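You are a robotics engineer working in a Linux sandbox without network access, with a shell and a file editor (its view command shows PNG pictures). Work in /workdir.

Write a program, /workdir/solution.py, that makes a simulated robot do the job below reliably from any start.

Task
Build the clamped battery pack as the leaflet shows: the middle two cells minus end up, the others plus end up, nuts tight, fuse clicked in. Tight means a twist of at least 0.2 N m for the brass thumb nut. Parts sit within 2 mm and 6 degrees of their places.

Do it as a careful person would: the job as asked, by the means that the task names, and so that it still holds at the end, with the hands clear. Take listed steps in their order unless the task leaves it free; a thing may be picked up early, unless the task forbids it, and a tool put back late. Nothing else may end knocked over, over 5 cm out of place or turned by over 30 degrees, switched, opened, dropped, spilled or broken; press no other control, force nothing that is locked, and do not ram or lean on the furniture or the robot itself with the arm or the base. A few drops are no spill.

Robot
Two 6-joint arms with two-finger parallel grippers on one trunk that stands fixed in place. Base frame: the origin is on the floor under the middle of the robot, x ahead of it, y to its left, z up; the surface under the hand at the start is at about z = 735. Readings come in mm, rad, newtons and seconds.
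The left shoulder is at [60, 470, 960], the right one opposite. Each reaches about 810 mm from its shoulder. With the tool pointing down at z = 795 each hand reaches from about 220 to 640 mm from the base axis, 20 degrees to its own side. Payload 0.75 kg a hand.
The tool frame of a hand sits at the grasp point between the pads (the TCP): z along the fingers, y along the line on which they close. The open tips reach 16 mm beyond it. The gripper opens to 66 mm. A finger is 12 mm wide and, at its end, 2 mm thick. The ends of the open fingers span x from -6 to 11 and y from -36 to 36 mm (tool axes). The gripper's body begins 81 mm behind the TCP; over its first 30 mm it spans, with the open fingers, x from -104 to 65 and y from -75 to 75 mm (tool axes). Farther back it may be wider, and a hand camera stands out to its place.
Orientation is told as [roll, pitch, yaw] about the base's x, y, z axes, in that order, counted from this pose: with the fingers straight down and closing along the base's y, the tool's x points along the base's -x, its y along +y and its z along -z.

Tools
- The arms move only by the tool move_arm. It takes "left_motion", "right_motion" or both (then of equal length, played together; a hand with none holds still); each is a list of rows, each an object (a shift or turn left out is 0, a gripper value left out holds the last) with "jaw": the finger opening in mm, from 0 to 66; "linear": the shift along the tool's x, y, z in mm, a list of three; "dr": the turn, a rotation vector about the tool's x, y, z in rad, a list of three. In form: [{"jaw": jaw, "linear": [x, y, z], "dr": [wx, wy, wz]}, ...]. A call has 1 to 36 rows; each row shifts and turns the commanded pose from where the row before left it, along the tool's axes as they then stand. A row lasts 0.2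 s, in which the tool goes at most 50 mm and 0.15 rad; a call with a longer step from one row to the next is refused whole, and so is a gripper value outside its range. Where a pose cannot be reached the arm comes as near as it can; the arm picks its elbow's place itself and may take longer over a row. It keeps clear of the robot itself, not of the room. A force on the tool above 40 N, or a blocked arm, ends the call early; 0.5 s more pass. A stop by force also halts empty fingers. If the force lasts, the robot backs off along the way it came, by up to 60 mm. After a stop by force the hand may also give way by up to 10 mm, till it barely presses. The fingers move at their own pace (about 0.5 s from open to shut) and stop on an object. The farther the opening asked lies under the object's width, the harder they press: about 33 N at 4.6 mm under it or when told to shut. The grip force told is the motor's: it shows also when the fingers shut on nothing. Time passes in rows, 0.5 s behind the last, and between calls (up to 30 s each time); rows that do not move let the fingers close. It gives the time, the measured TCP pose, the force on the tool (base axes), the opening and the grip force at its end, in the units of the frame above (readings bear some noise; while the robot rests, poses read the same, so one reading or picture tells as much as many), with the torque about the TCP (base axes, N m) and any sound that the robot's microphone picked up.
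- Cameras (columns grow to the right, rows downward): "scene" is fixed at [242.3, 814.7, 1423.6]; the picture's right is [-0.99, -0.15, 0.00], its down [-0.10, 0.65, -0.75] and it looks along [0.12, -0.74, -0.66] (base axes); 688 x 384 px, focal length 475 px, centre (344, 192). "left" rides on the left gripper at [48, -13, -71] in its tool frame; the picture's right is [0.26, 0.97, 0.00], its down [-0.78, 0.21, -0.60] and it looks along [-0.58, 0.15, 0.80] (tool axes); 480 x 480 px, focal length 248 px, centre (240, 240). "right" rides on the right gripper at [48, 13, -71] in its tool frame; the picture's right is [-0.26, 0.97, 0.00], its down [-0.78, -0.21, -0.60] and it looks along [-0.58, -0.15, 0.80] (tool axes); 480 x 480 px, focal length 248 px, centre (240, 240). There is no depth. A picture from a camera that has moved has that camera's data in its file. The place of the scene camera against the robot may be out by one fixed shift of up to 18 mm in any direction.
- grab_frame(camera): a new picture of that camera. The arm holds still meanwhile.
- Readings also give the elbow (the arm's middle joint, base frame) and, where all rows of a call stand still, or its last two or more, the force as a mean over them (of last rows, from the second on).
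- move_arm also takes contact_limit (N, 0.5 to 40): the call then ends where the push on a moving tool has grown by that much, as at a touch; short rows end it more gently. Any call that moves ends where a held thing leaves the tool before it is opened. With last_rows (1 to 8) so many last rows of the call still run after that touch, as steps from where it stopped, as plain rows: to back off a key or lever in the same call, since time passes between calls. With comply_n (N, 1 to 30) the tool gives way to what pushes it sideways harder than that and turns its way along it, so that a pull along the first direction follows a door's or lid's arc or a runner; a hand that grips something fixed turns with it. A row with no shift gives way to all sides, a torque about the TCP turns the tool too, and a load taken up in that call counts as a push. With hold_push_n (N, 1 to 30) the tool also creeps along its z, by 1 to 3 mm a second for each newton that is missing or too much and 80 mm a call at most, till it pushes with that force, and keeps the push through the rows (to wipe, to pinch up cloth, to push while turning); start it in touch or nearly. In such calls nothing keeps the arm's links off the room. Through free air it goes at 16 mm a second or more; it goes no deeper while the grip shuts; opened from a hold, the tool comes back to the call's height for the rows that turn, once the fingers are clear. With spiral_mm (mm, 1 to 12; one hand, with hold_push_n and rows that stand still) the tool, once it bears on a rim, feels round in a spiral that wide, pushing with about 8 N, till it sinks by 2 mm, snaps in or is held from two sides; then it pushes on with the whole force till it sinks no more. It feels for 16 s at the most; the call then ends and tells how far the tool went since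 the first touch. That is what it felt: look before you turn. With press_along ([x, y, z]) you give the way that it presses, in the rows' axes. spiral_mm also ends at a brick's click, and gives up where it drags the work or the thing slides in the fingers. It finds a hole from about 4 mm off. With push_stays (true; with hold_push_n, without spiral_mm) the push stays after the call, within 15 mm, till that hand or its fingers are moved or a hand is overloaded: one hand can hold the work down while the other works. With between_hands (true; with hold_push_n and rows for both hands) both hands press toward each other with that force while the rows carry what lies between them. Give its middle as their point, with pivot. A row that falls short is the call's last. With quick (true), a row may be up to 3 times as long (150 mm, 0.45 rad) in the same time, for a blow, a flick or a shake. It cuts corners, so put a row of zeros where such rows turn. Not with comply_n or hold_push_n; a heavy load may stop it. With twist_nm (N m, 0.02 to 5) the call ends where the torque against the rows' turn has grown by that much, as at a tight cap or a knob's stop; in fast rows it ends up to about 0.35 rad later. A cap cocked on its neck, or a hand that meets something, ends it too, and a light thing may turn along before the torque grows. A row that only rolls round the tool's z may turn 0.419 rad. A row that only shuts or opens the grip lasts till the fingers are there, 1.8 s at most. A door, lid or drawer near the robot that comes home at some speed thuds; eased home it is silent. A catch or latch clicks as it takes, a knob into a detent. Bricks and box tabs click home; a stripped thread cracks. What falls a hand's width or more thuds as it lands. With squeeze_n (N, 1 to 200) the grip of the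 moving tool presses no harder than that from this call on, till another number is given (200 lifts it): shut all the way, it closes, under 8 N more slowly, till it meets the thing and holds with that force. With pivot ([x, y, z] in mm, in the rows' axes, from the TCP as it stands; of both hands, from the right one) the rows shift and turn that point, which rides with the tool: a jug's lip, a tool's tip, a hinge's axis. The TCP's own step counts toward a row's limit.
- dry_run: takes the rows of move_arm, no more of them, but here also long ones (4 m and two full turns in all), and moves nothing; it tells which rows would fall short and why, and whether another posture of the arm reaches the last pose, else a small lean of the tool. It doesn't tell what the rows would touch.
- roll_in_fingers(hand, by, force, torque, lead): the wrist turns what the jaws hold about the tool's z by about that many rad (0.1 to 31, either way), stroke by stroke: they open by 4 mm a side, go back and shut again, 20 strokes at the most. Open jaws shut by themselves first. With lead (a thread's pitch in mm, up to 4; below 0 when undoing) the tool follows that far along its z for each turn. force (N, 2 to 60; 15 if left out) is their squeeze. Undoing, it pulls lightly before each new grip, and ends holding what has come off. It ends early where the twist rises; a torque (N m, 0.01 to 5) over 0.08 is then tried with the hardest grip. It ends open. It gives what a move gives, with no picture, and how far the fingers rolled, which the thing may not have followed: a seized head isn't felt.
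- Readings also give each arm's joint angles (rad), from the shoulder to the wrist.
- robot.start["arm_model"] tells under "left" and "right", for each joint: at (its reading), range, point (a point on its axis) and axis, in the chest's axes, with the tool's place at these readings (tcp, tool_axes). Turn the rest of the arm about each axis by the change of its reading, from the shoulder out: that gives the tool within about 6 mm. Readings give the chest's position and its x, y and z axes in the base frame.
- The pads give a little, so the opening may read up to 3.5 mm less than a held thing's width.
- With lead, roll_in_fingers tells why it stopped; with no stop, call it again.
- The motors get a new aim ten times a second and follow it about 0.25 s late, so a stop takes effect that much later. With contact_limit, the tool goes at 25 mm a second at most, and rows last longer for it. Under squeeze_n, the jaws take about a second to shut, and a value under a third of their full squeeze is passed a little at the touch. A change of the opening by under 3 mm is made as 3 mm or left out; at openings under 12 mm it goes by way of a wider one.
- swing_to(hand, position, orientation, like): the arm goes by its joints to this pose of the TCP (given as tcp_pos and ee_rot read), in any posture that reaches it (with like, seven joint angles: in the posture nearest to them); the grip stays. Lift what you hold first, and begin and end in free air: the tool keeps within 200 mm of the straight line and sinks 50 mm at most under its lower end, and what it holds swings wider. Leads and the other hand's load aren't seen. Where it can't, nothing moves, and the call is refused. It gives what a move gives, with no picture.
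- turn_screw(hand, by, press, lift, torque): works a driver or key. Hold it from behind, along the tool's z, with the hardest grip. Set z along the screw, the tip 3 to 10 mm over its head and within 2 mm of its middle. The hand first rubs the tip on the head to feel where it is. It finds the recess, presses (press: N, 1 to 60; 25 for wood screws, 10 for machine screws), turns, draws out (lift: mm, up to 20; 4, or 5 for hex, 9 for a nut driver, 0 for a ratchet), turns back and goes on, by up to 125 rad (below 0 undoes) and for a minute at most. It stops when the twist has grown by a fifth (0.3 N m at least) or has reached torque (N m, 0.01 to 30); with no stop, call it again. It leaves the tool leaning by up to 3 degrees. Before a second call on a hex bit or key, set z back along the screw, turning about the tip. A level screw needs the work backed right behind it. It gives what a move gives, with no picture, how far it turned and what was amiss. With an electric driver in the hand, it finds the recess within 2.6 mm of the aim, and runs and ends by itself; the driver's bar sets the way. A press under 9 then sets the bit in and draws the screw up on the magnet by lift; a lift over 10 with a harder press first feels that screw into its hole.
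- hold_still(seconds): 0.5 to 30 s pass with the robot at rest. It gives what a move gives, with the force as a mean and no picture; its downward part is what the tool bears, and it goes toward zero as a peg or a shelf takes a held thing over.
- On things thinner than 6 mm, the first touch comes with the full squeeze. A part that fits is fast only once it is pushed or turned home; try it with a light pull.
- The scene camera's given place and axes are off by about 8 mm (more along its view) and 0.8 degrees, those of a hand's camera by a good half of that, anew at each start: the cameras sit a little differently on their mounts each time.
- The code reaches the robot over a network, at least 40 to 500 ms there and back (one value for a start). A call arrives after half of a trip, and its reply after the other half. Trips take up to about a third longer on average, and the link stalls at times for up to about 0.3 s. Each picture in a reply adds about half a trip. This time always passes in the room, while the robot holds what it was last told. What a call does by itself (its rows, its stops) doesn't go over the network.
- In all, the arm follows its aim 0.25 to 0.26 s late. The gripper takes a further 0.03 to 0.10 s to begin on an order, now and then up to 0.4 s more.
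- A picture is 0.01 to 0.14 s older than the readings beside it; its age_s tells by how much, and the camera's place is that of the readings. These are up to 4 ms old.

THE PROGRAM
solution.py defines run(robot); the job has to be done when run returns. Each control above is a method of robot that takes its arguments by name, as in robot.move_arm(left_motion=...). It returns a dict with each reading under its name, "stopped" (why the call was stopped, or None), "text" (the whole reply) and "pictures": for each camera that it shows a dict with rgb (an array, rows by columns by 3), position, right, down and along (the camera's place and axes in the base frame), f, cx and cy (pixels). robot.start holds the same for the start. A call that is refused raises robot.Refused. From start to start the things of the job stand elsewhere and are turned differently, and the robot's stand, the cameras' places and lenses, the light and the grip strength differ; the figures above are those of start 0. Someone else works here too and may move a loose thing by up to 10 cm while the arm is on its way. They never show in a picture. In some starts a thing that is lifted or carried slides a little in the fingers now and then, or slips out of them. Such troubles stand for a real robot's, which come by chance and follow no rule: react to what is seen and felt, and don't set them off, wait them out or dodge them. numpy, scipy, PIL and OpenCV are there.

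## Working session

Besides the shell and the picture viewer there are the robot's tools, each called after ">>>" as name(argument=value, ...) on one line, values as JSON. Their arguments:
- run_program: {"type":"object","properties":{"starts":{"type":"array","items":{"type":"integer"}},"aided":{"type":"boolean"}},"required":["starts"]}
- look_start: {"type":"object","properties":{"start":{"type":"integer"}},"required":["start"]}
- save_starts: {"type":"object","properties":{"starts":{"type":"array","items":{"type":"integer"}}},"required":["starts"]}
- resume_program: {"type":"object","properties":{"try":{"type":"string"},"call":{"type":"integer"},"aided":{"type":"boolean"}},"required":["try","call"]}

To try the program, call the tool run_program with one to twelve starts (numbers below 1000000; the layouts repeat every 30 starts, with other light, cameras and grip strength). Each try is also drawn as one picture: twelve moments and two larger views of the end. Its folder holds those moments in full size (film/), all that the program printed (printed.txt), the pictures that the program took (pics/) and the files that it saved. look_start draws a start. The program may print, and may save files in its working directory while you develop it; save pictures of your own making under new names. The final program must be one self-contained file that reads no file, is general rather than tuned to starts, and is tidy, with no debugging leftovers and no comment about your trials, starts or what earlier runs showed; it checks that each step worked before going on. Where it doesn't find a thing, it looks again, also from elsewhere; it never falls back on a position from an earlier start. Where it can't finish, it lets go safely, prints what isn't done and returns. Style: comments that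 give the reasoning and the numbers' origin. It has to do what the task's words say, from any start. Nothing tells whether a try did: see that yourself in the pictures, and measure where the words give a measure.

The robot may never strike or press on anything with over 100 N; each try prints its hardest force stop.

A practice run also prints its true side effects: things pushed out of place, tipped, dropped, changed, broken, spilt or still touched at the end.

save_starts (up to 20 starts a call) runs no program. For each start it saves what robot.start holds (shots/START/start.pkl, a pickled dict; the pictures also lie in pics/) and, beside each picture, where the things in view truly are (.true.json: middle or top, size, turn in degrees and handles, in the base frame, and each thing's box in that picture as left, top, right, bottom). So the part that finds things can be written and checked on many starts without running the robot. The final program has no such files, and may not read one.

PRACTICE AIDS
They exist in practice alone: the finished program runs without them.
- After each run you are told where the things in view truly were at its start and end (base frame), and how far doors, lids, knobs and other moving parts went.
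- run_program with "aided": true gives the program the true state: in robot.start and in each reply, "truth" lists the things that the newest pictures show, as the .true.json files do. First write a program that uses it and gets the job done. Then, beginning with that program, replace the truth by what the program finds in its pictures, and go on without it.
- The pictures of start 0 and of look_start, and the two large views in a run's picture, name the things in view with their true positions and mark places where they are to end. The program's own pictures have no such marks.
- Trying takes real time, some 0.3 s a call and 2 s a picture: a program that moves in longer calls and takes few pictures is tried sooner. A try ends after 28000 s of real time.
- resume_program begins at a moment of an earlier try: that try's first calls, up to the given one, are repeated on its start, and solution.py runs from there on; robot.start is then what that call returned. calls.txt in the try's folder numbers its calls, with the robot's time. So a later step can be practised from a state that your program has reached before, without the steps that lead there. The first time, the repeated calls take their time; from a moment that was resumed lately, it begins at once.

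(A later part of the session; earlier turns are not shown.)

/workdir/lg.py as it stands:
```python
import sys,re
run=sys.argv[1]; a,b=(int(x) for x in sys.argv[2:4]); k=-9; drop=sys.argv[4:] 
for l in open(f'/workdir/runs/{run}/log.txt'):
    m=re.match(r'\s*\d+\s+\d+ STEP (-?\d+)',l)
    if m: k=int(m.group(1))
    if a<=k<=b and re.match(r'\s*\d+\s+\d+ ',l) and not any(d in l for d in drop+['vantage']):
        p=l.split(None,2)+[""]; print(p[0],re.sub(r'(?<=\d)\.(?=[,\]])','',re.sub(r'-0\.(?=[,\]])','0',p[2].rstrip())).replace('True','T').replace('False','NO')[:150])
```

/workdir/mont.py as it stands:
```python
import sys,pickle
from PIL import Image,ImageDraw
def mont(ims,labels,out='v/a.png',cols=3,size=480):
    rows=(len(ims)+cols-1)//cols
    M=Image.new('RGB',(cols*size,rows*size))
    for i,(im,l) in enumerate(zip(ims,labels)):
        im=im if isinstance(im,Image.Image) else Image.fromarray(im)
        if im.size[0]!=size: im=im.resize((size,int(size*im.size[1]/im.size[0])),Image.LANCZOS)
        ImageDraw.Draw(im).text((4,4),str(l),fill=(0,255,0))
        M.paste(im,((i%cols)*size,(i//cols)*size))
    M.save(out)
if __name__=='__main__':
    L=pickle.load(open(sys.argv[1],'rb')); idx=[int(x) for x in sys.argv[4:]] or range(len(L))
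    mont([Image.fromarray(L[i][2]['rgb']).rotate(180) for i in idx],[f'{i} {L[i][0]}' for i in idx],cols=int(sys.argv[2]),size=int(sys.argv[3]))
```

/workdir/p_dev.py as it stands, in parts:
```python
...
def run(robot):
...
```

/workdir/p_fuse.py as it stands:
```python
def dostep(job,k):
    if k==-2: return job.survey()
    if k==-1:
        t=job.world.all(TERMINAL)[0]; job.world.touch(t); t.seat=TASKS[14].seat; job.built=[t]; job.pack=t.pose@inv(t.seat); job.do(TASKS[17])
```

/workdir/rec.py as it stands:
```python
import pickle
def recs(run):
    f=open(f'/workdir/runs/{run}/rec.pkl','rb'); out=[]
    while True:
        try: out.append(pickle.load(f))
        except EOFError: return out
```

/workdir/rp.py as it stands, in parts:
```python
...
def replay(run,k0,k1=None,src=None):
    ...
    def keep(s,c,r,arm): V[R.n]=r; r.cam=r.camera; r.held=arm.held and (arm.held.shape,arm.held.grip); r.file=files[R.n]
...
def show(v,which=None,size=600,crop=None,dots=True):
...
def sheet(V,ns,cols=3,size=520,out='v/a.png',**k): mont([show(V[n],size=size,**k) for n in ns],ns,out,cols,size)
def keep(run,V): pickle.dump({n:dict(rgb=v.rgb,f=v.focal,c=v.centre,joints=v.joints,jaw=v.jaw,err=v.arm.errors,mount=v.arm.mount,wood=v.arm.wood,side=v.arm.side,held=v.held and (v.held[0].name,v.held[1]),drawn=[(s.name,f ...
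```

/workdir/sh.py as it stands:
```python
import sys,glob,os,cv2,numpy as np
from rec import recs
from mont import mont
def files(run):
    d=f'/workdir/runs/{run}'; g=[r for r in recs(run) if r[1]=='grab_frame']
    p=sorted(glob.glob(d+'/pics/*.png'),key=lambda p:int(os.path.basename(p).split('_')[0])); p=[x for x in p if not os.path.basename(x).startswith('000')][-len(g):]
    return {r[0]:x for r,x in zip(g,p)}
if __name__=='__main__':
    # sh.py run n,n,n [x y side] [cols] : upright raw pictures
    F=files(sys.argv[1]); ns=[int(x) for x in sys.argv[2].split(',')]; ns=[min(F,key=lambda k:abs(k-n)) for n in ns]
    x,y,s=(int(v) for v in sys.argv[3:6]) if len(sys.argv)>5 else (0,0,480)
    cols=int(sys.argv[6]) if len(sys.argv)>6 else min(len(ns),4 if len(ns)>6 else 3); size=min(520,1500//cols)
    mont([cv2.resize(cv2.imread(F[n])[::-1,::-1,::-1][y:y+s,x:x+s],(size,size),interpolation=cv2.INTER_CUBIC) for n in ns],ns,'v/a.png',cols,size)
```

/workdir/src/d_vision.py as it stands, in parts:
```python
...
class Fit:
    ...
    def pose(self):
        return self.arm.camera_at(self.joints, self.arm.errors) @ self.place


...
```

```bash
cd /workdir; for s in 0 1 3 4 7 8; do echo == $s; python3 lg.py 032_start$s -1 -1 held pack land grip | head -22; grep NOTE runs/032_start$s/log.txt | head -3; done
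```

```text
== 0
90 STEP -1
90 pick fuse [559.9,-157.8,739.5] right cost 20.35 w 28.60 lean 0 to [476.7,-106.5,739.5]
99 picked T fuse:0.92/0.70 [1.9,1,0.3]
99 set_down [476.7,-106.5,739.5] -158
105 line z-1.8 [-1,1,1.6] F [-9.6,-6.8,8.5]
108 pick fuse [470,-91.7,739.5] left cost 9.71 w 28.60 lean 43 to [564.9,113.5,744]
117 picked T fuse:0.38/0.47 [-2.5,0.3,0.7]
122 miss [5.5,-24.7,30.7] [0.8,2,-0.8]
125 miss [0.4,-1.3,40.5] [2.1,0.7,0.4]
127 miss [0.5,2,11.5] [-5.6,0.4,-0.7]
133 miss [0.1,-0.3,13.1] [0.5,0.8,-0.6]
134 line z37.1 [1.3,0.6,2.7] F [13.8,-5.3,-4.2]
135 push 5 [-2.7,3.6,-2.7] F [-11.6,5.1,3.8]
136 push 10 [-2.6,3.8,-2.8] F [10.4,-4.9,12.3]
137 push 16 [-2.7,4,-2.7] F [-2,0,15.7]
138 push 22 [-2.6,4.1,-2.7] F [4.9,-2,19.6]
139 push 28 [-2.7,3.9,-2.8] F [-8.6,2.2,23.5]
142 miss [-2.6,0,24] [-0.2,0.2,-0.2]
146 miss [-0.1,-1,14.1] [5.2,0,0.2]
150 miss [0,1.3,11.2] [-5.9,0.7,-0.2]
157 miss [-0.5,-2.4,10.7] [8.7,0.2,0.1]
158 line z37.0 [3.2,1.1,1.6] F [2.7,-0.1,5.4]
 181    422 NOTE heard move_arm snap
== 1
120 STEP -1
120 pick fuse [458.8,-298.3,739.5] right cost 10.23 w 28.60 lean 36 to [600.8,-115.5,744]
129 picked T fuse:0.75/0.78 [0.8,0.4,0.3]
133 miss [-0.1,0,43.7] [-0.9,-0.1,-1.5]
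136 miss [-0.2,0.3,40.2] [-1.2,0.1,-1.1]
140 miss [0.1,0.2,12.5] [-0.5,0.2,-0.8]
141 line z31.2 [1.2,0.5,4.1] F [-12.9,-4.5,5.4]
142 push 5 [1.3,0.7,7.2] F [5.4,-0.5,10.1]
143 push 10 [1,0.5,7.1] F [-0.1,0.5,13.1]
144 push 16 [0.7,0.6,6.5] F [2,0.4,18.9]
145 push 22 [-0.4,0.4,3.6] F [1.5,1.6,20.9]
146 NOTE heard move_arm snap
146 push 28 [-0.6,-1.3,-0.6] F [7.4,2.5,25.8] snap
149 miss [-0.9,-1.1,14.4] [5.6,-0.6,0.9]
152 miss [0.6,0.2,12.7] [1.9,0.6,-0.3]
153 line z31.2 [-0.2,-0.2,-1.6] F [-11.6,-3.3,4]
154 push 5 [-0.5,-1,-0.2] F [8.6,2,8]
155 push 10 [-0.5,-1.1,-0.2] F [-2.3,-0.6,14.2]
156 push 16 [-0.5,-0.6,-0.5] F [-6.3,-1,20.3]
157 push 22 [-0.4,-0.6,-0.7] F [4.1,2,22.9]
158 push 28 [-0.2,-0.7,-1] F [-3,0.3,29.9]
161 miss [-2.2,-0.5,15.8] [1,-0.6,-1.3]
 146    339 NOTE heard move_arm snap
== 3
62 STEP -1
62 pick fuse [492.1,-236,756] right cost 17.76 w 28.60 lean 34 to [575.4,-2,744]
70 picked T fuse:0.77/0.10 [0.5,0,-0.5]
74 miss [-1.4,-1.5,36.9] [1,0.3,1.3]
77 miss [-0.5,0.2,41.1] [0.2,-0.2,0.2]
81 miss [-0.5,0.9,13] [-0.2,0.1,0.1]
88 miss [0.1,-2.6,9.9] [1.8,0,0.4]
91 miss [0.5,0.2,14.1] [-1,-0.6,0.9]
92 line z31.6 [1.4,0.5,4.5] F [-13.2,-13.2,4.4]
93 push 5 [0.2,-0.3,6.2] F [-8.8,-8.2,7.8]
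94 push 10 [-0.1,-0.3,4.7] F [-3.7,-4.7,12.9]
95 NOTE heard move_arm snap
95 push 16 [-1.8,-2.1,0.2] F [-1.6,-2.5,14.5] snap
96 push 22 [-2.3,-2.4,-0.1] F [2.9,1.2,21]
97 push 28 [-2.5,-2.6,-0.7] F [-2.1,-1.8,26.6]
100 miss [0.4,-2.9,13.6] [0.3,-1.1,1.8]
107 miss [-0.5,0,12.8] [0.8,-0.1,-0.1]
108 line z31.4 [-1.7,-0.8,-3] F [-3.3,-2,2.8]
109 push 5 [-1.4,-0.9,0.7] F [3.6,5.3,7.6]
110 push 10 [-2,-1,0.4] F [7.1,7,14.3]
111 push 16 [-2.4,-1.4,0.2] F [-2.2,-3.3,18]
112 push 22 [-2.4,-1.5,0] F [7.5,6.9,21.1]
  95    173 NOTE heard move_arm snap
== 4
62 STEP -1
62 pick fuse [604.6,-182.4,756] right cost 19.47 w 8.70 lean 47 to [577.5,37.9,744]
70 picked T fuse:0.92/0.33 [2.5,-0.1,0.4]
74 miss [14.8,-25.7,38.5] [-0.8,0.4,-0.2]
77 miss [-0.4,-0.8,40] [-0.3,0.2,0.4]
79 miss [-0.2,-0.2,12.5] [-0.1,0.4,-0.2]
80 line z32.4 [0.1,1,4.7] F [-9.7,-8,9.5]
81 push 5 [-0.6,0,6.4] F [-6.7,-4.7,8.5]
82 push 10 [-0.9,0.3,5.5] F [4.1,1.8,12.5]
83 NOTE heard move_arm snap
83 push 16 [-2.6,-1.7,0.9] F [4.3,2.6,14.6] snap
84 push 22 [-2.8,-1.6,0.6] F [14.7,11.5,20.4]
85 push 28 [-3.3,-2.2,0.6] F [16.9,13.3,21.6]
89 miss [1.4,-0.7,13.8] [0.2,0.6,0]
93 miss [0.1,0.3,10.5] [0,0.2,0.1]
94 line z32.4 [-1.7,-1,-2.5] F [-0.6,-1.5,3.5]
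95 push 5 [-1,-0.5,0.8] F [12.8,9.1,8.5]
96 push 10 [-2.4,-1.3,0.9] F [0,0.1,12.7]
97 push 16 [-2.4,-1.4,0.6] F [1.9,2.5,18.1]
98 push 22 [-2.8,-2,0.4] F [17.7,13.3,20.8]
99 push 28 [-3.5,-3,0.6] F [4.3,4.9,23.6]
103 miss [-0.2,-0.2,18.2] [0,0.3,0.3]
  83    187 NOTE heard move_arm snap
 308    524 NOTE heard move_arm thud
== 7
62 STEP -1
62 pick fuse [442.1,-3,756] left cost 1.42 w 8.70 lean 10 to [510.1,238.8,744]
70 picked T fuse:0.97/0.35 [1.6,-1.6,-0.5]
75 miss [0.3,-0.1,41.5] [0.1,-0.6,-0.2]
78 miss [0.2,-0.7,38] [0,-0.2,0]
81 miss [0.6,0.1,13.6] [0.1,-0.5,-0.1]
82 line z32.5 [-0.2,-0.3,3.4] F [-2.1,1.1,6.8]
83 push 5 [-0.1,-0.4,6.5] F [-2.2,3.6,8]
84 push 10 [-0.8,-0.1,5.4] F [-0.7,0.2,10.8]
85 push 16 [-1.3,0.2,3.8] F [-0.9,0.7,15.5]
86 NOTE heard move_arm snap
86 push 22 [-3.5,1,0] F [0.6,0.6,16.5] snap
87 push 28 [-3.5,1,-0.3] F [2,0,23.4]
90 miss [-0.4,1.1,18.7] [0.1,-0.2,0.1]
94 miss [0.5,0.4,13.3] [-0.4,-0.2,0]
99 miss [0,0.2,12.2] [-0.4,-0.3,0.3]
100 line z32.1 [-0.7,0.4,-2.1] F [-0.2,0.1,3.1]
101 push 5 [-1.1,0.5,0.9] F [-1.8,2,8.4]
102 push 10 [-1.2,0.5,0.9] F [-3.7,1.7,11.8]
103 push 16 [-1.1,0.6,0.8] F [8.1,-3.2,16.7]
104 push 22 [-0.9,0.7,0.2] F [3.8,-0.6,20.9]
105 push 28 [-1,0.7,-0.2] F [-0.9,1,25.1]
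  86    187 NOTE heard move_arm snap
== 8
70 STEP -1
70 pick fuse [560.8,-104.5,756] right cost 4.49 w 28.60 lean 34 to [505.3,47.3,744]
78 picked T fuse:0.72/0.78 [2,3.3,-2]
82 miss [-1.5,0.3,41.5] [0.9,0.6,-0.3]
85 miss [-0.5,-0.5,40] [0.2,0.1,0.1]
89 miss [-0.3,0.8,11.9] [0,0,-0.1]
92 miss [-0.3,0.6,13.3] [1.6,-0.3,0.2]
95 miss [-0.4,-1.2,13.6] [-1.5,0.3,0.1]
96 line z30.6 [1.1,0.8,4.4] F [-7.8,-7.9,4.2]
97 push 5 [0.1,0.7,5.8] F [6.6,5.9,7]
98 push 10 [-0.9,-0.1,4.7] F [1.7,2.5,12]
99 NOTE heard move_arm snap
99 push 16 [-2.5,-1.7,0.2] F [5.3,4.3,17.3] snap
100 push 22 [-2.6,-1.7,0] F [7.1,7.3,20.6]
101 push 28 [-2.7,-2,-0.1] F [-1.2,0.1,27]
104 miss [-0.3,0.7,18.5] [1,0,1.2]
108 miss [0,-0.2,12.1] [-0.1,-0.2,0.8]
109 line z30.6 [-0.2,-0.7,-3.6] F [5.6,3.7,7.4]
110 push 5 [-0.3,-0.6,0.4] F [3,3.1,7.8]
111 push 10 [-0.5,-0.8,0.4] F [-1.1,-0.3,13.4]
112 push 16 [-0.5,-0.7,0.2] F [3.3,3,17.9]
113 push 22 [-0.7,-1.2,0.2] F [-2.2,-1.2,25]
  99    199 NOTE heard move_arm snap
```

```bash
cd /workdir && export OMP_NUM_THREADS=1 OPENBLAS_NUM_THREADS=1; python3 lg.py 032_start0 -1 -1 pack land push| sed -n 1,40p; python3 - <<'E'
from rp import *
G,job,V=replay('032_start0',-1)
ns=[n for n in V if 110<n<160][:8]; print(ns)
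sheet(V,ns,cols=4,size=380,which=['fuse'])
E
```

```text
90 STEP -1
90 pick fuse [559.9,-157.8,739.5] right cost 20.35 w 28.60 lean 0 to [476.7,-106.5,739.5]
97 grip 0.00 27.80
98 held T fuse:0.92/0.70 [-0.3,0.1,0.3,0.8,-0.1,1]
99 picked T fuse:0.92/0.70 [1.9,1,0.3]
99 set_down [476.7,-106.5,739.5] -158
103 held T fuse:0.86/0.71 [-0.4,0,0.7,-0.8,0,-0.8]
105 line z-1.8 [-1,1,1.6] F [-9.6,-6.8,8.5]
106 grip 49.30 48.60
108 pick fuse [470,-91.7,739.5] left cost 9.71 w 28.60 lean 43 to [564.9,113.5,744]
115 grip 0.00 27.80
116 held NO fuse:0.38/0.47 [0,0,0,0,0,0]
117 picked T fuse:0.38/0.47 [-2.5,0.3,0.7]
118 held T fuse:0.48/0.42 [0,0.1,-4.9,2.2,12.4,0.8]
122 held T fuse:0.94/0.53 [-0.1,0,8.7,-1.7,-0.4,-0.6]
122 miss [5.5,-24.7,30.7] [0.8,2,-0.8]
125 held T fuse:0.68/0.59 [-0.1,0.1,-0.5,-0.4,-2,-0.9]
125 miss [0.4,-1.3,40.5] [2.1,0.7,0.4]
127 held T fuse:0.92/0.61 [-0.1,0.1,1.9,-0.7,5.5,0.1]
127 miss [0.5,2,11.5] [-5.6,0.4,-0.7]
133 held T fuse:0.90/0.61 [-0.1,0,0.2,-0.9,-0.1,-0.2]
133 miss [0.1,-0.3,13.1] [0.5,0.8,-0.6]
134 line z37.1 [1.3,0.6,2.7] F [13.8,-5.3,-4.2]
142 held T fuse:0.90/0.63 [-0.2,0,0.3,-0.6,0,-0.3]
142 miss [-2.6,0,24] [-0.2,0.2,-0.2]
146 held T fuse:0.67/0.61 [-0.2,0,-0.9,0,-5,0]
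146 miss [-0.1,-1,14.1] [5.2,0,0.2]
150 held T fuse:0.90/0.63 [-0.1,0,1.9,-0.4,6.1,-0.4]
150 miss [0,1.3,11.2] [-5.9,0.7,-0.2]
157 held T fuse:0.68/0.61 [-0.2,0,-1.4,0,-8.4,0.4]
157 miss [-0.5,-2.4,10.7] [8.7,0.2,0.1]
158 line z37.0 [3.2,1.1,1.6] F [2.7,-0.1,5.4]
166 held T fuse:0.91/0.59 [0.4,0,-2.7,0.7,-9,0.7]
166 miss [-1,-3.1,21.5] [9.3,-0.8,0.3]
172 held T fuse:0.97/0.59 [0.2,0,-0.3,0.4,0,0.3]
172 miss [2.2,-0.3,14.6] [0.1,-0.9,0]
176 held T fuse:0.97/0.59 [0.1,0,-0.2,0.1,0,0.1]
176 miss [1.1,-0.4,14.1] [0.3,-0.7,0]
177 line z34.4 [1.1,-0.3,2.7] F [-12.8,4.5,4.9]
181 NOTE heard move_arm snap
Trouble: the fuse does not click in.
342  RECOVER fuse the fuse does not click in
ended Trouble('the pack is nowhere to be seen')
[113, 116, 118, 122, 125, 127, 133, 142]
```

View /workdir/v/a.png

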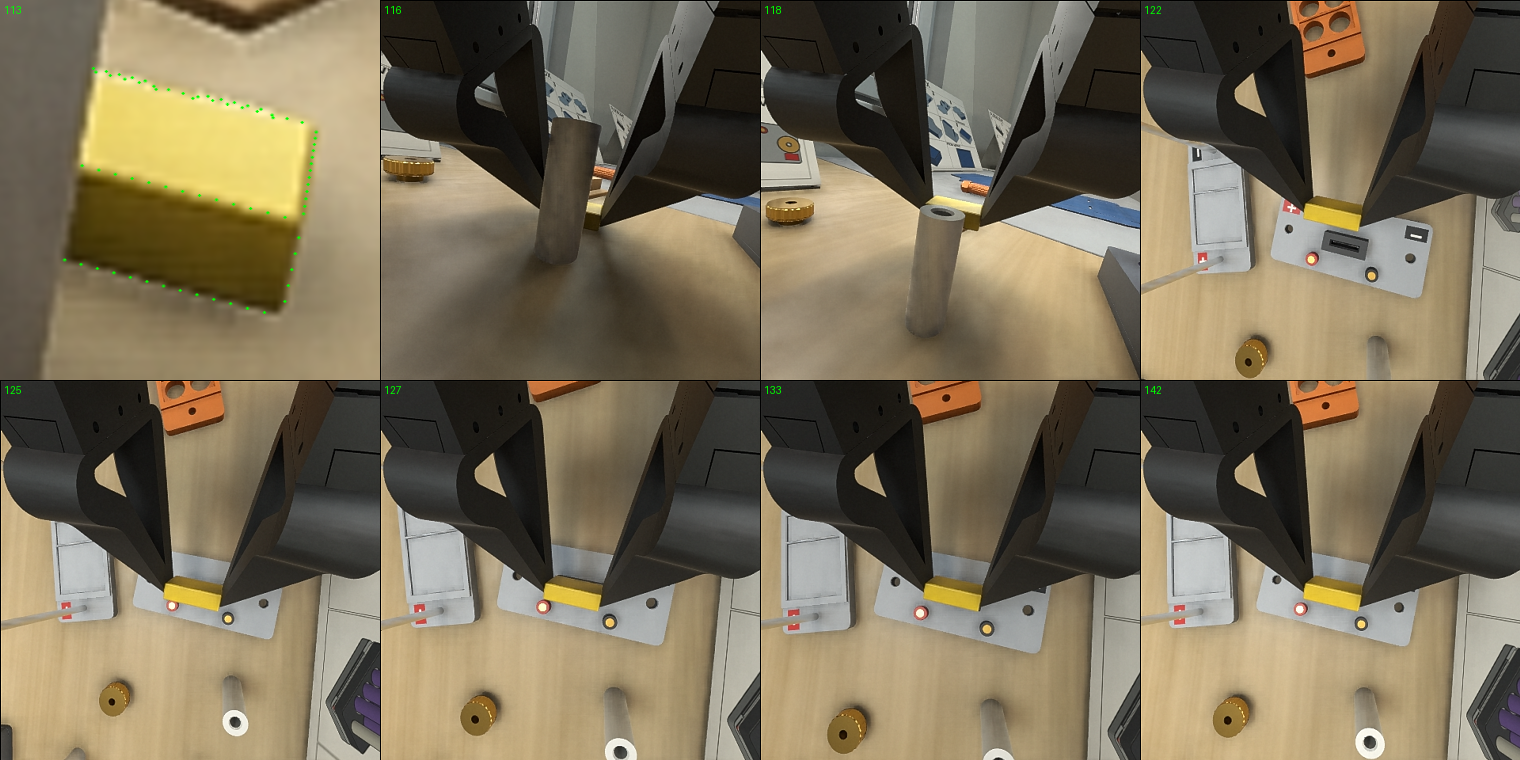

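```bash
cd /workdir && export OMP_NUM_THREADS=1 OPENBLAS_NUM_THREADS=1; python3 an.py 018 | cut -c1-2600
```

```text
== /018_start1
-2:46 SEARCH cell; -1:94 relay; 0:105 FORGET narrow plate [285.3,205.9,749]; 0:105 picked NO narr:0.60/1.00 [0,0,0]; 0:105 SEARCH narrow plate; 0:113 FORGET narrow plate [285.7,205.8,749]; 0:113 picked NO narr:0.68/1.00 [0,0,0]; 0:113 SEARCH narrow plate; 0:121 FORGET narrow plate [285.7,205.7,749]; 0:121 picked NO narr:0.68/1.00 [0,0,0]; 0:121 SEARCH narrow plate; 1:178 held T wide:0.95/0.81 [0.6,-0.1,0.9,0.3,-3.2,-0.3]; 1:181 held T wide:0.81/0.86 [-0.3,0.1,-1.1,-0.2,4.9,0.4]; 2:189 FORGET lower frame [416.1,156.5,741]; 2:189 picked NO lowe:0.16/0.98 [0,0,0]; 2:189 SEARCH lower frame; 8:343 held T cell:0.83/0.75 [0.5,0.1,-2.3,0.1,0.2,0]; 11:426 RECOVER upper frame the pack is not where it was; 11:426 relay; 13:490 FORGET narrow plate [285,33.2,749]; 13:490 picked NO narr:0.63/1.00 [0,0,0]; 13:490 SEARCH narrow plate; 13:519 seated narr:0.61/0.65 [-0,-0.2,-0.1] [-0,-0,-0]
  sinkNO {2: 1}
== /018_start2
-1:56 relay; 0:66 FORGET narrow plate [444.2,164.1,749]; 0:66 picked NO narr:0.60/1.00 [0,0,0]; 0:66 SEARCH narrow plate; 2:131 relay; 10:426 pack T lowe:0.86/0.41 rods:0.56/0.30 [2.1,-4.4,-0.6,-0,0.1,5.5]; 13:524 !! move_arm stopped in row 4 (left hand): the held thing left the tool; ; 13:524 RECOVER narrow plate the left arm stopped in row 4 (left hand): the held thin; 13:525 FORGET narrow plate [362,146.6,824.8]; 14:631 RECOVER terminal plate the terminal plate does not go in; 14:632 relay; 14:741 RECOVER terminal plate the terminal plate does not go in; 14:742 relay; 14:852 RECOVER terminal plate the terminal plate does not go in; 14:853 relay
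  sinkNO {6: 4, 8: 4, 9: 1, 10: 1, 14: 45}
== /018_start3
-1:53 relay; 13:378 held T narr:0.99/1.00 [3.2,0.2,-8.2,0,-0,-0.3]; 13:379 picked T narr:0.99/1.00 [7.9,-1.7,12]; 13:421 held T narr:0.95/0.65 [0.2,0.2,0.5,0.3,-4.3,-0.6]; 13:435 pack T narr:0.99/1.00 uppe:0.99/0.31 [-1,0.3,2.7,0,-0,-0.2]; 13:442 pack T narr:0.96/1.00 uppe:0.76/0.32 [-0.8,-0,2.7,0,-0.1,-0.1]; 13:449 held T narr:0.87/1.00 [0.1,0,1.4,-0.2,8,0.3]; 13:456 pack T narr:0.90/1.00 uppe:0.76/0.33 [-1,-0.3,2.8,-0,-0.1,-0.3]; 13:462 held T narr:0.73/0.79 [-0.3,0.1,2.9,0.1,7.8,-0]; 13:479 seated narr:0.98/0.60 [-3.3,0.1,0.1] [-0,-0,-0.1]; 13:483 held NO narr:None [0,-0,0,-0,0,0]; 13:483 RECOVER narrow plate the narrow plate does not lie in its pocket; 13:484 FORGET narrow plate [301.4,-37.9,824.7]
  sinkNO {11: 1}
== /018_start4
-1:53 relay; 1:139 seated wide:0.98/0.83 [1.5,0.6,3.2] [-0.7,-2.4,0.2]; 4:216 pack T lowe:0.97/0.79 lowe:0.85/0.77 [1.7,-1.3,-2.6,0,0,0.1]; 9:321 held T slee:0.96/0.82 [0,-0.1,0.3,-0.5,3.8,0]; 9:336 pack T lowe:0.94/0.28 rods:0.73/0.49 [-1.5,-3.4,-0.4,-0,0.2,-3.7]; 13:435 held T narr:0.99/1.00 [0.7,0.2,-2.6,-0.1,0.3,0.1]; 13:448 seated narr:0.99/1.00 [-0.9,-0.9,2.3] [1.2,0.9,-0.4]
  sinkNO {9: 1, 11: 1}
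== /018_start5
-2:46 SEARCH fuse; -2:57 FORGET narrow plate [302.4,309.4,749]; 0:73 held T narr:0.86/1.00 [1,0.1,-0.9,-0,10,-0.1]; 9:282 pack T lowe:0.85/0.41 rods:0.47/0.33 [-0.8,-2.6,-0.9,0,0,-0]; 12:368 !! move_arm stopped in row 4 (left hand): the held thing left the tool; ; 12:368 RECOVER wide plate the left arm stopped in row 4 (left hand): the held thing ; 12:368 FORGET wide plate [301.3,-2.3,860.8]; 13:395 FORGET narrow plate [299.7,323.1,737]; 13:395 picked NO narr:0.44/1.00 [0,0,0]; 13:395 SEARCH narrow plate; 14:443 picked NO term:0.77/0.98 [-0.3,-0.2,0.1]; 14:452 picked NO term:0.77/0.98 [-0,0.7,-0.3]; 14:461 picked NO term:0.76/0.98 [0.6,-0.5,0.2]; 14:463 FORGET terminal plate [599.6,58.1,744.5]; 14:463 picked NO term:0.64/1.00 [0,0,0]; 14:463 SEARCH terminal plate; 14:476 picked NO term:0.76/0.98 [0,0.2,-0]; 14:485 picked NO term:0.76/0.98 [-4.6,-10,-0]; 14:494 picked NO term:0.76/0.98 [0.4,0,-0.1]; 14:503 picked NO term:0.77/0.98 [-0.5,-0,0.2]; 14:503 FAIL 14 Trouble('the terminal plate could not be built in')
  sinkNO {}
== /018_start6
-2:46 SEARCH cell; 0:85 seated narr:0.99/0.67 [-1.1,-0.8,2.3] [0.6,-0.1,0.7]; 8:259 held T cell:0.86/0.94 [1.4,-0.4,-2.6,-0.1,-1.7,-0]; 13:390 FORGET narrow plate [338.5,444,749]; 13:390 picked NO narr:0.62/1.00 [0,0,0]; 13:390 SEARCH narrow plate; 13:397 FORGET narrow plate [339,443,749]; 13:397 picked NO narr:0.65/1.00 [0,0,0]; 13:397 SEARCH narrow plate; 13:421 held T narr:0.91/1.00 [-0.2,0,-0.7,0.1,9.4,0.1]
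  sinkNO {14: 1}
```

```bash
cd /workdir && export OMP_NUM_THREADS=1 OPENBLAS_NUM_THREADS=1; cat > m36.py <<'E'
from rp import *
ims=[];names=[];K={}
for run,k,n in(('018_start1',0,105),('018_start1',0,113),('018_start2',0,66),('018_start6',13,390),('018_start3',13,375),('018_start5',13,395),('018_start5',14,441),('018_start5',14,463)):
    G,job,V=replay(run,k); m=min(V,key=lambda x:abs(x-n)); v=V[m]; v.drawn=v.drawn[:1]
    ims.append(show(v,size=380)); names.append(f'{run[-1]}:{m}'); 
    f=v.drawn[0][1]; print(run,m,f.share,f.pose[:3,3]); keep(f'{run}_{m}',{m:v})
mont(ims,names,'v/a.png',4,380)
E
python3 m36.py 2>&1 | grep 018_; cat lib.py | head -70
```

```text
018_start1 105 0.6041257542532662 [285.55 204.73 745.96]
018_start1 113 0.6803766987256986 [285.61 205.55 746.21]
018_start2 66 0.6024839744932936 [444.14 166.05 746.33]
018_start6 390 0.6156387038924372 [338.85 444.57 746.29]
018_start3 373 0.9459442372363778 [315.   308.36 738.85]
018_start5 395 0.4382642905369268 [304.39 325.98 734.96]
018_start5 445 0.9679063199230461 [599.    58.67 734.82]
018_start5 463 0.6424832906365106 [597.27  50.43 735.36]
import glob,pickle,sys,time
exec(compile(''.join(open(p).read() for p in sorted(glob.glob('/workdir/src/[a-y]_*.py'))),'/workdir/solution.py','exec'))
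from mont import mont
from scipy.spatial import cKDTree
np.set_printoptions(suppress=True,linewidth=200)
class Fake:
    start=None
def fake_arm(side):
    a=Arm.__new__(Arm); a.side=side; a.sign=1 if side=='left' else -1; a.errors=np.zeros(14); a.mount=None; a.held=None; return a
def mkview(a,d):
    a.joints=d['q']; a.jaw=d['jaw']; return View(d['pic'],a)
def draw(v,items,size=480,crop=True,col=(0,255,0)):
    uv=np.vstack([v.outline(sh,T)[1] for sh,T in items]+[np.zeros((0,2))])
    if crop and len(uv):
        lo,hi=uv.min(0)-10,uv.max(0)+10; side=(hi-lo).max(); lo=(lo+hi-side)/2
    else: lo,side=np.zeros(2),480
    M=np.array([[-1,0,lo[0]+side],[0,-1,lo[1]+side]])*(size/side); im=cv2.warpAffine(v.rgb,M,(size,size),flags=cv2.INTER_CUBIC)
    for p in uv@M[:,:2].T+M[:,2]: cv2.circle(im,tuple((p*16).astype(int)),12 if crop else 6,col,-1,cv2.LINE_AA,4)
    return im
SHP={'pack base':BASE,'lower cell frame':LOWER,'upper cell frame':UPPER,'terminal plate':TERMINAL,'narrow copper plate':NARROW,'wide copper plate':WIDE,'pack cell':CELL,'spacer sleeve':SLEEVE,'brass thumb nut':NUT}
def truths(D):
    S={}
    for d in D:
        for t in d.get('truth') or []:
            if t['name'] in SHP: S[t['name'],tuple(t['centre'])]=(SHP[t['name']],flat(*t['centre'][:2],t['foot_top_z'][0],t['yaw']*DEG))
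    return list(S.values())
class Stay:
    def __init__(s,sh,p): s.shape,s.pose,s.fits=sh,p,[]
def load010(st):
    D=pickle.load(open(f'/workdir/runs/010_start{st}/log.pkl','rb'))[:-1]; M=pickle.load(open('/workdir/mounts010.pkl','rb'))
    A=[fake_arm(s) for s in('left','right')]
    for a in A: a.mount=M[st,a.side]
    return A,[mkview(A[d['side']=='right'],d) for d in D if d['tag']=='view'],truths(D)
def setwood(A,V):
    for a in A:
        W=[]
        for v in V:
            if v.arm is a:
                c=carry(inv(v.camera),grid(np.arange(280,620,10),np.arange(0,350,10),[735])); uv=v.pixels(c); u=(uv[v.shows(uv)&(c[:,2]>10)]+.5).astype(int); W.append(v.smooth[u[:,1],u[:,0]])
        a.wood=np.median(np.log(np.vstack(W)+4),0).astype('f4')
BYNAME={s.name:s for s in COUNTS}
def world010(st):
    A,V,T=load010(st); e,th=pickle.load(open(f'/workdir/v/w{st}.pkl','rb')); W=World(A); W.things=[Thing(BYNAME[n],p) for n,p in th]
    for a,x in zip(A,e): a.errors=x
    setwood(A,V); P=np.array([W.all(sh)[0].pose[:2,3] for sh in SLABS]); Q=np.array([[p[:2,3] for s,p in T if s is sh][0] for sh in SLABS])
    p,q=P-P.mean(0),Q-Q.mean(0); a=math.atan2((q[:,0]*p[:,1]-q[:,1]*p[:,0]).sum(),(p*q).sum()); M=flat(*P.mean(0),0,a)@flat(*-Q.mean(0))
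    return A,V,[(s,M@p) for s,p in T],W
def measure(make,d,items,rounds=4,free=None,sink=.7,lean=.004):
    """items: [view, pose(base frame), blockers]"""
    free=free or list(d)
    for _ in range(rounds):
        Hs=np.eye(len(free))*.3; gs=np.zeros(len(free)); sh=make(d); alt=[make({**d,k:d[k]+1e-5}) for k in free]; Q=[]
        for v,at,bl in items:
            f=v.sight(sh,at,3,sink,lean,bl)
            if not good(f,.65,.4): continue
            T=f.place; eye=inv(T)[:3,3]; P,uv,n,W=v.outline(sh,T,[(o,inv(v.camera)@p) for o,p in bl]); allP=sh.samples(eye)[0]; idx=cKDTree(allP).query(P)[1]; off,c=v.seek_edges(uv,n,2)
            AP=[a.samples(eye)[0] for a in alt]
            if any(len(a)!=len(allP) for a in AP): continue
            res=lambda P,T:(v.pixels(carry(T,P))*n).sum(1); r0=res(P,T)
            Jp=np.array([(res(a[idx],T)-r0)/1e-5 for a in AP]).T; Jt=np.array([(res(P,T@step(e*1e-5))-r0)/1e-5 for e in np.eye(6)]).T
            w=np.sqrt(W*c**2/(c**2+25)/(1+(off/.6)**2))[:,None]; ax=np.kron(np.eye(2),f.pose[:3,:3]); Pr=ax.T@spread((9,9,sink),(lean,lean,1))@ax
            Jp=Jp*w;Jt=Jt*w;r=off*w[:,0]; Htt=inv(Jt.T@Jt+Pr); gt=Jt.T@r-Pr@unstep(inv(at)@f.pose); B=Jp.T@Jt
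            Hs+=Jp.T@Jp-B@Htt@B.T; gs+=Jp.T@r-B@Htt@gt; Q.append(f)
        for k,x in zip(free,np.linalg.solve(Hs,gs)): d[k]+=x
    print(len(Q),'share %.2f'%np.mean([f.share for f in Q]),{k:f'{d[k]:.2f}±{e:.2f}' for k,e in zip(free,np.sqrt(np.diag(inv(Hs))))}); return Q
BYNAME.update({'rods':RODS,'cell block':WELL})
def views(run):
    out={}
    for n,d in pickle.load(open(f'/workdir/v/V_{run}.pkl','rb')).items():
        a=fake_arm(d['side']); a.errors,a.mount,a.wood,a.joints,a.jaw=d['err'],d['mount'],d['wood'],d['joints'],d['jaw']
```

View /workdir/v/a.png

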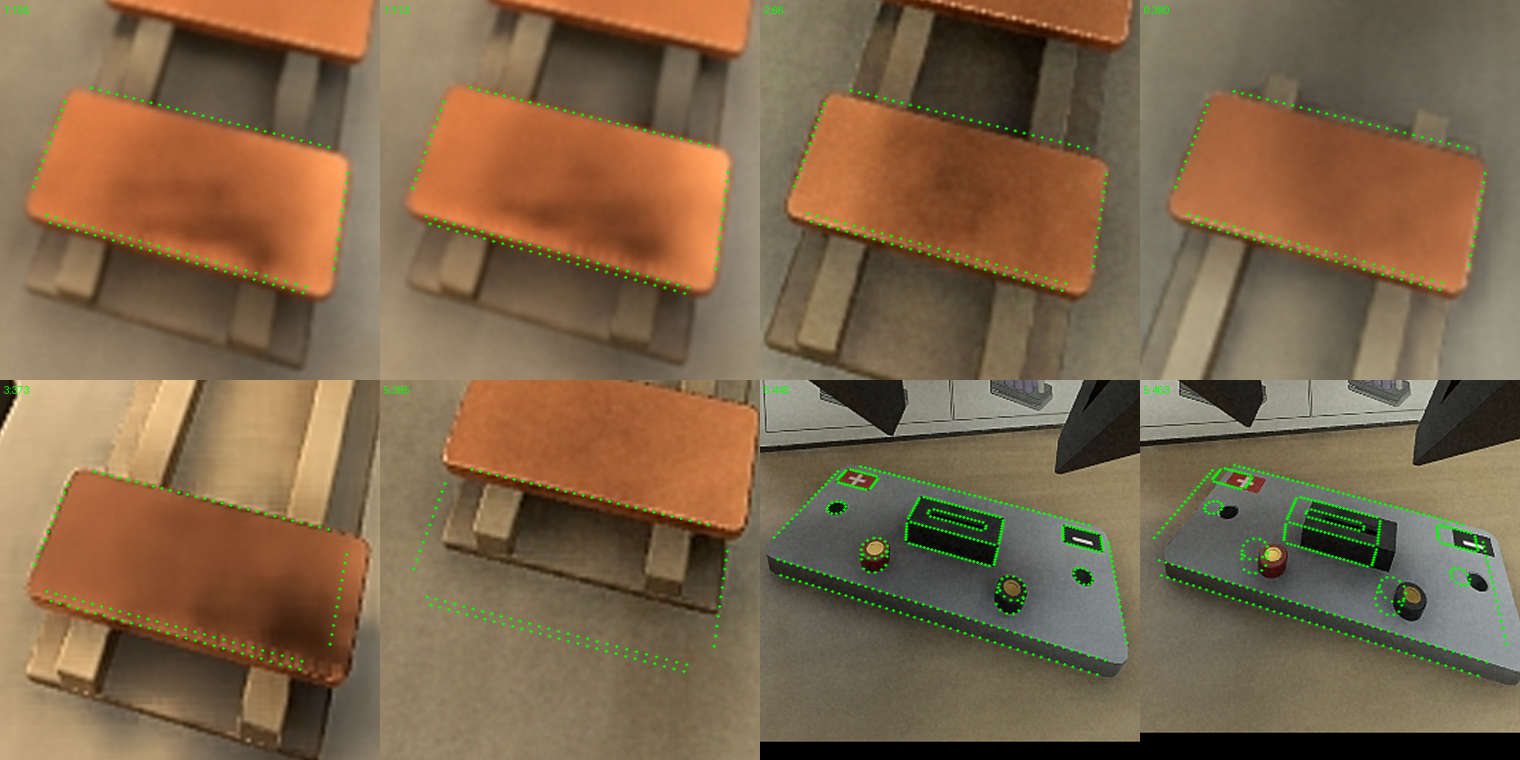

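```bash
cd /workdir && export OMP_NUM_THREADS=1 OPENBLAS_NUM_THREADS=1; python3 lg.py 018_start5 14 14 | head -24; echo; python3 lg.py 018_start5 12 12 | head -24; echo; python3 lg.py 018_start2 13 13 | head -40; python3 sh.py 018_start5 445,463,366,375 0 0 480 4; cp v/a.png v/b.png; python3 sh.py 018_start2 521,527,531,535 0 0 480 4; python3 -c "
import cv2,numpy as np; cv2.imwrite('v/a.png',np.vstack([cv2.imread('v/b.png'),cv2.imread('v/a.png')]))"
```

```text
434 STEP 14 terminal plate
434 pick terminal plate [599.3,58.1,744.5] left cost 3.36 w 34.00 lean 26 to [297.5,9.3,816.6]
440 land NO 4 [0.6,-2.2,10.5] F [-14,10.2,1.5]
441 grip 0.00 0.00
442 grip 44.00 43.80
443 picked NO term:0.77/0.98 [-0.3,-0.2,0.1]
443 pick terminal plate [599,57.9,744.6] left cost 3.36 w 34.00 lean 26 to [297.5,9.3,816.6]
449 land NO 4 [0.4,-2.4,10.1] F [-15.5,11.2,1.8]
450 grip 0.00 0.00
451 grip 44.00 44.10
452 picked NO term:0.77/0.98 [0,0.7,-0.3]
452 pick terminal plate [599,58.6,744.3] left cost 3.34 w 34.00 lean 26 to [297.5,9.3,816.6]
458 land NO 4 [0.1,-2.3,8.1] F [-14,9.7,2.1]
459 grip 0.00 0.00
460 grip 44.00 44.00
461 picked NO term:0.76/0.98 [0.6,-0.5,0.2]
461 pick terminal plate [599.6,58.1,744.5] left cost 3.37 w 34.00 lean 26 to [297.5,9.3,816.6]
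463 FORGET terminal plate [599.6,58.1,744.5]
463 picked NO term:0.64/1.00 [0,0,0]
463 SEARCH terminal plate
467 pick terminal plate [594.3,44.5,744.5] left cost 4.62 w 34.00 lean 34 to [297.5,9.3,816.6]
473 land NO 4 [-0.7,-2.7,8.9] F [-12,9,2.8]
474 grip 0.00 0.00
475 grip 44.00 44.40

356 STEP 12 wide plate into the upper frame
356 pick wide plate [299.7,260.1,749] left cost 0.71 w 46.00 lean 0 to [299.9,-2.5,812.4]
361 land T 3 [-0.2,-0.6,-0.4] F [1.1,-0.5,3.4]
362 grip 0.00 45.10
363 held T wide:0.99/1.00 [-0.2,0.1,-0.1,0,0,0.3]
364 picked T wide:0.99/1.00 [-0.6,-0.7,-1.1]
365 held T wide:1.00/1.00 [0,0,0,-0.2,-0.1,0]
367 held T wide:1.00/1.00 [0,0,0.2,-0.1,-0.1,-0.2]
367 pack T wide:1.00/1.00 uppe:0.99/0.69 [0.1,-0.6,0.5,0,0,0.1]
367 miss [-24.2,34.9,43.3]
368 !! move_arm stopped in row 4 (left hand): the held thing left the tool; the commanded pose is now the measured one t: 722.3
368 RECOVER wide plate the left arm stopped in row 4 (left hand): the held thing left the tool; the commanded pos
368 FORGET wide plate [301.3,-2.3,860.8]
384 FINDPACK [0,0.2,-0.4,-0.1,0,0]
392 pack NO uppe:0.77/0.28 uppe:0.58/0.93 [0,0,0,0,0,0]
392 seated wide:1.00/0.78 [0.8,0.5,0.4] [0.6,0.3,-0.2]

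480 STEP 13 narrow plate into the upper frame
480 pick narrow plate [456.3,335.5,749] left cost 1.37 w 46.00 lean 0 to [359.8,147.2,813.4]
484 land T 2 [0.6,-0.2,-0.1] F [-0.1,-0.2,2.9]
485 grip 0.00 44.70
486 held T narr:1.00/1.00 [0.5,0.1,0.2,0.1,0,-0.1]
487 picked T narr:1.00/1.00 [-0.7,0.1,-1.8]
488 held T narr:0.99/1.00 [0,0,0,0.1,-0.1,0]
490 held T narr:0.99/1.00 [0,0,0.1,0.1,0.1,-0.1]
490 pack T narr:0.99/1.00 uppe:0.91/0.47 [0.1,-0.2,0.4,0,-0.1,-0.1]
490 miss [14,-38.7,45.7]
493 held T narr:0.92/1.00 [0,0,-0.1,0,-0.4,0]
493 pack T narr:0.92/1.00 uppe:0.97/0.38 [0.5,-0.2,0.3,0,0,0]
493 miss [-1.4,0.7,32.3]
499 land NO 6 [0.8,-0.3,-1.4] F [1.5,-1.5,2.2]
500 held T narr:0.99/1.00 [0,0,0.1,-0.1,0.2,0.1]
500 pack T narr:0.99/1.00 uppe:0.96/0.28 [0,0.3,-0.5,0,0,0.1]
500 miss [0.6,0.3,3.5]
502 land T 2 [0,-0.5,0.7] F [1.4,-1.8,3.2]
503 held T narr:0.95/1.00 [0,0,0,0,-0.3,0.1]
503 pack T narr:0.95/1.00 uppe:0.98/0.30 [0,0.3,0.4,0,0,0]
503 miss [0.3,-0.5,4.7]
508 land T 5 [-0.1,0.3,-1.3] F [-1.4,0.8,1.5]
509 held T narr:0.98/1.00 [0,0,-0.1,0,0.2,0.1]
509 pack T narr:0.98/1.00 uppe:0.94/0.26 [0.2,-0.9,-0.5,0,0,0.1]
509 miss [-0.5,0.9,3.8]
515 land NO 6 [-1,-1.1,0.2] F [0.5,-0.3,2.2]
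516 held T narr:0.98/1.00 [0,0,0,0.1,0.3,-0.1]
516 pack T narr:0.98/1.00 uppe:0.97/0.32 [0.2,0.4,0.4,0,0,-0.1]
516 miss [0.4,-1.7,4.3]
517 grip 66.00 65.70
518 pack T uppe:0.97/0.32 uppe:0.94/0.35 [-0.3,-0.1,-0.6,0,0,0.1]
518 seated narr:0.95/0.65 [0.3,-1.7,0.1] [0,0,1.1]
519 land T 1 [0.7,-0.3,0.1] F [0.3,0.1,2.8]
520 grip 0.00 54.90
521 held T narr:0.98/1.00 [0.8,0.2,0.5,0,0.3,0.2]
524 !! move_arm stopped in row 4 (left hand): the held thing left the tool; the commanded pose is now the measured one t: 1071.0
524 RECOVER narrow plate the left arm stopped in row 4 (left hand): the held thing left the tool; the commanded pos
525 FORGET narrow plate [362,146.6,824.8]
530 FINDPACK [-0.4,-0.6,0.4,0,0.2,-0.1]
539 pack T uppe:0.37/0.51 uppe:0.76/0.65 [-0.4,0.1,0.2,-0.1,0,0.2]
```

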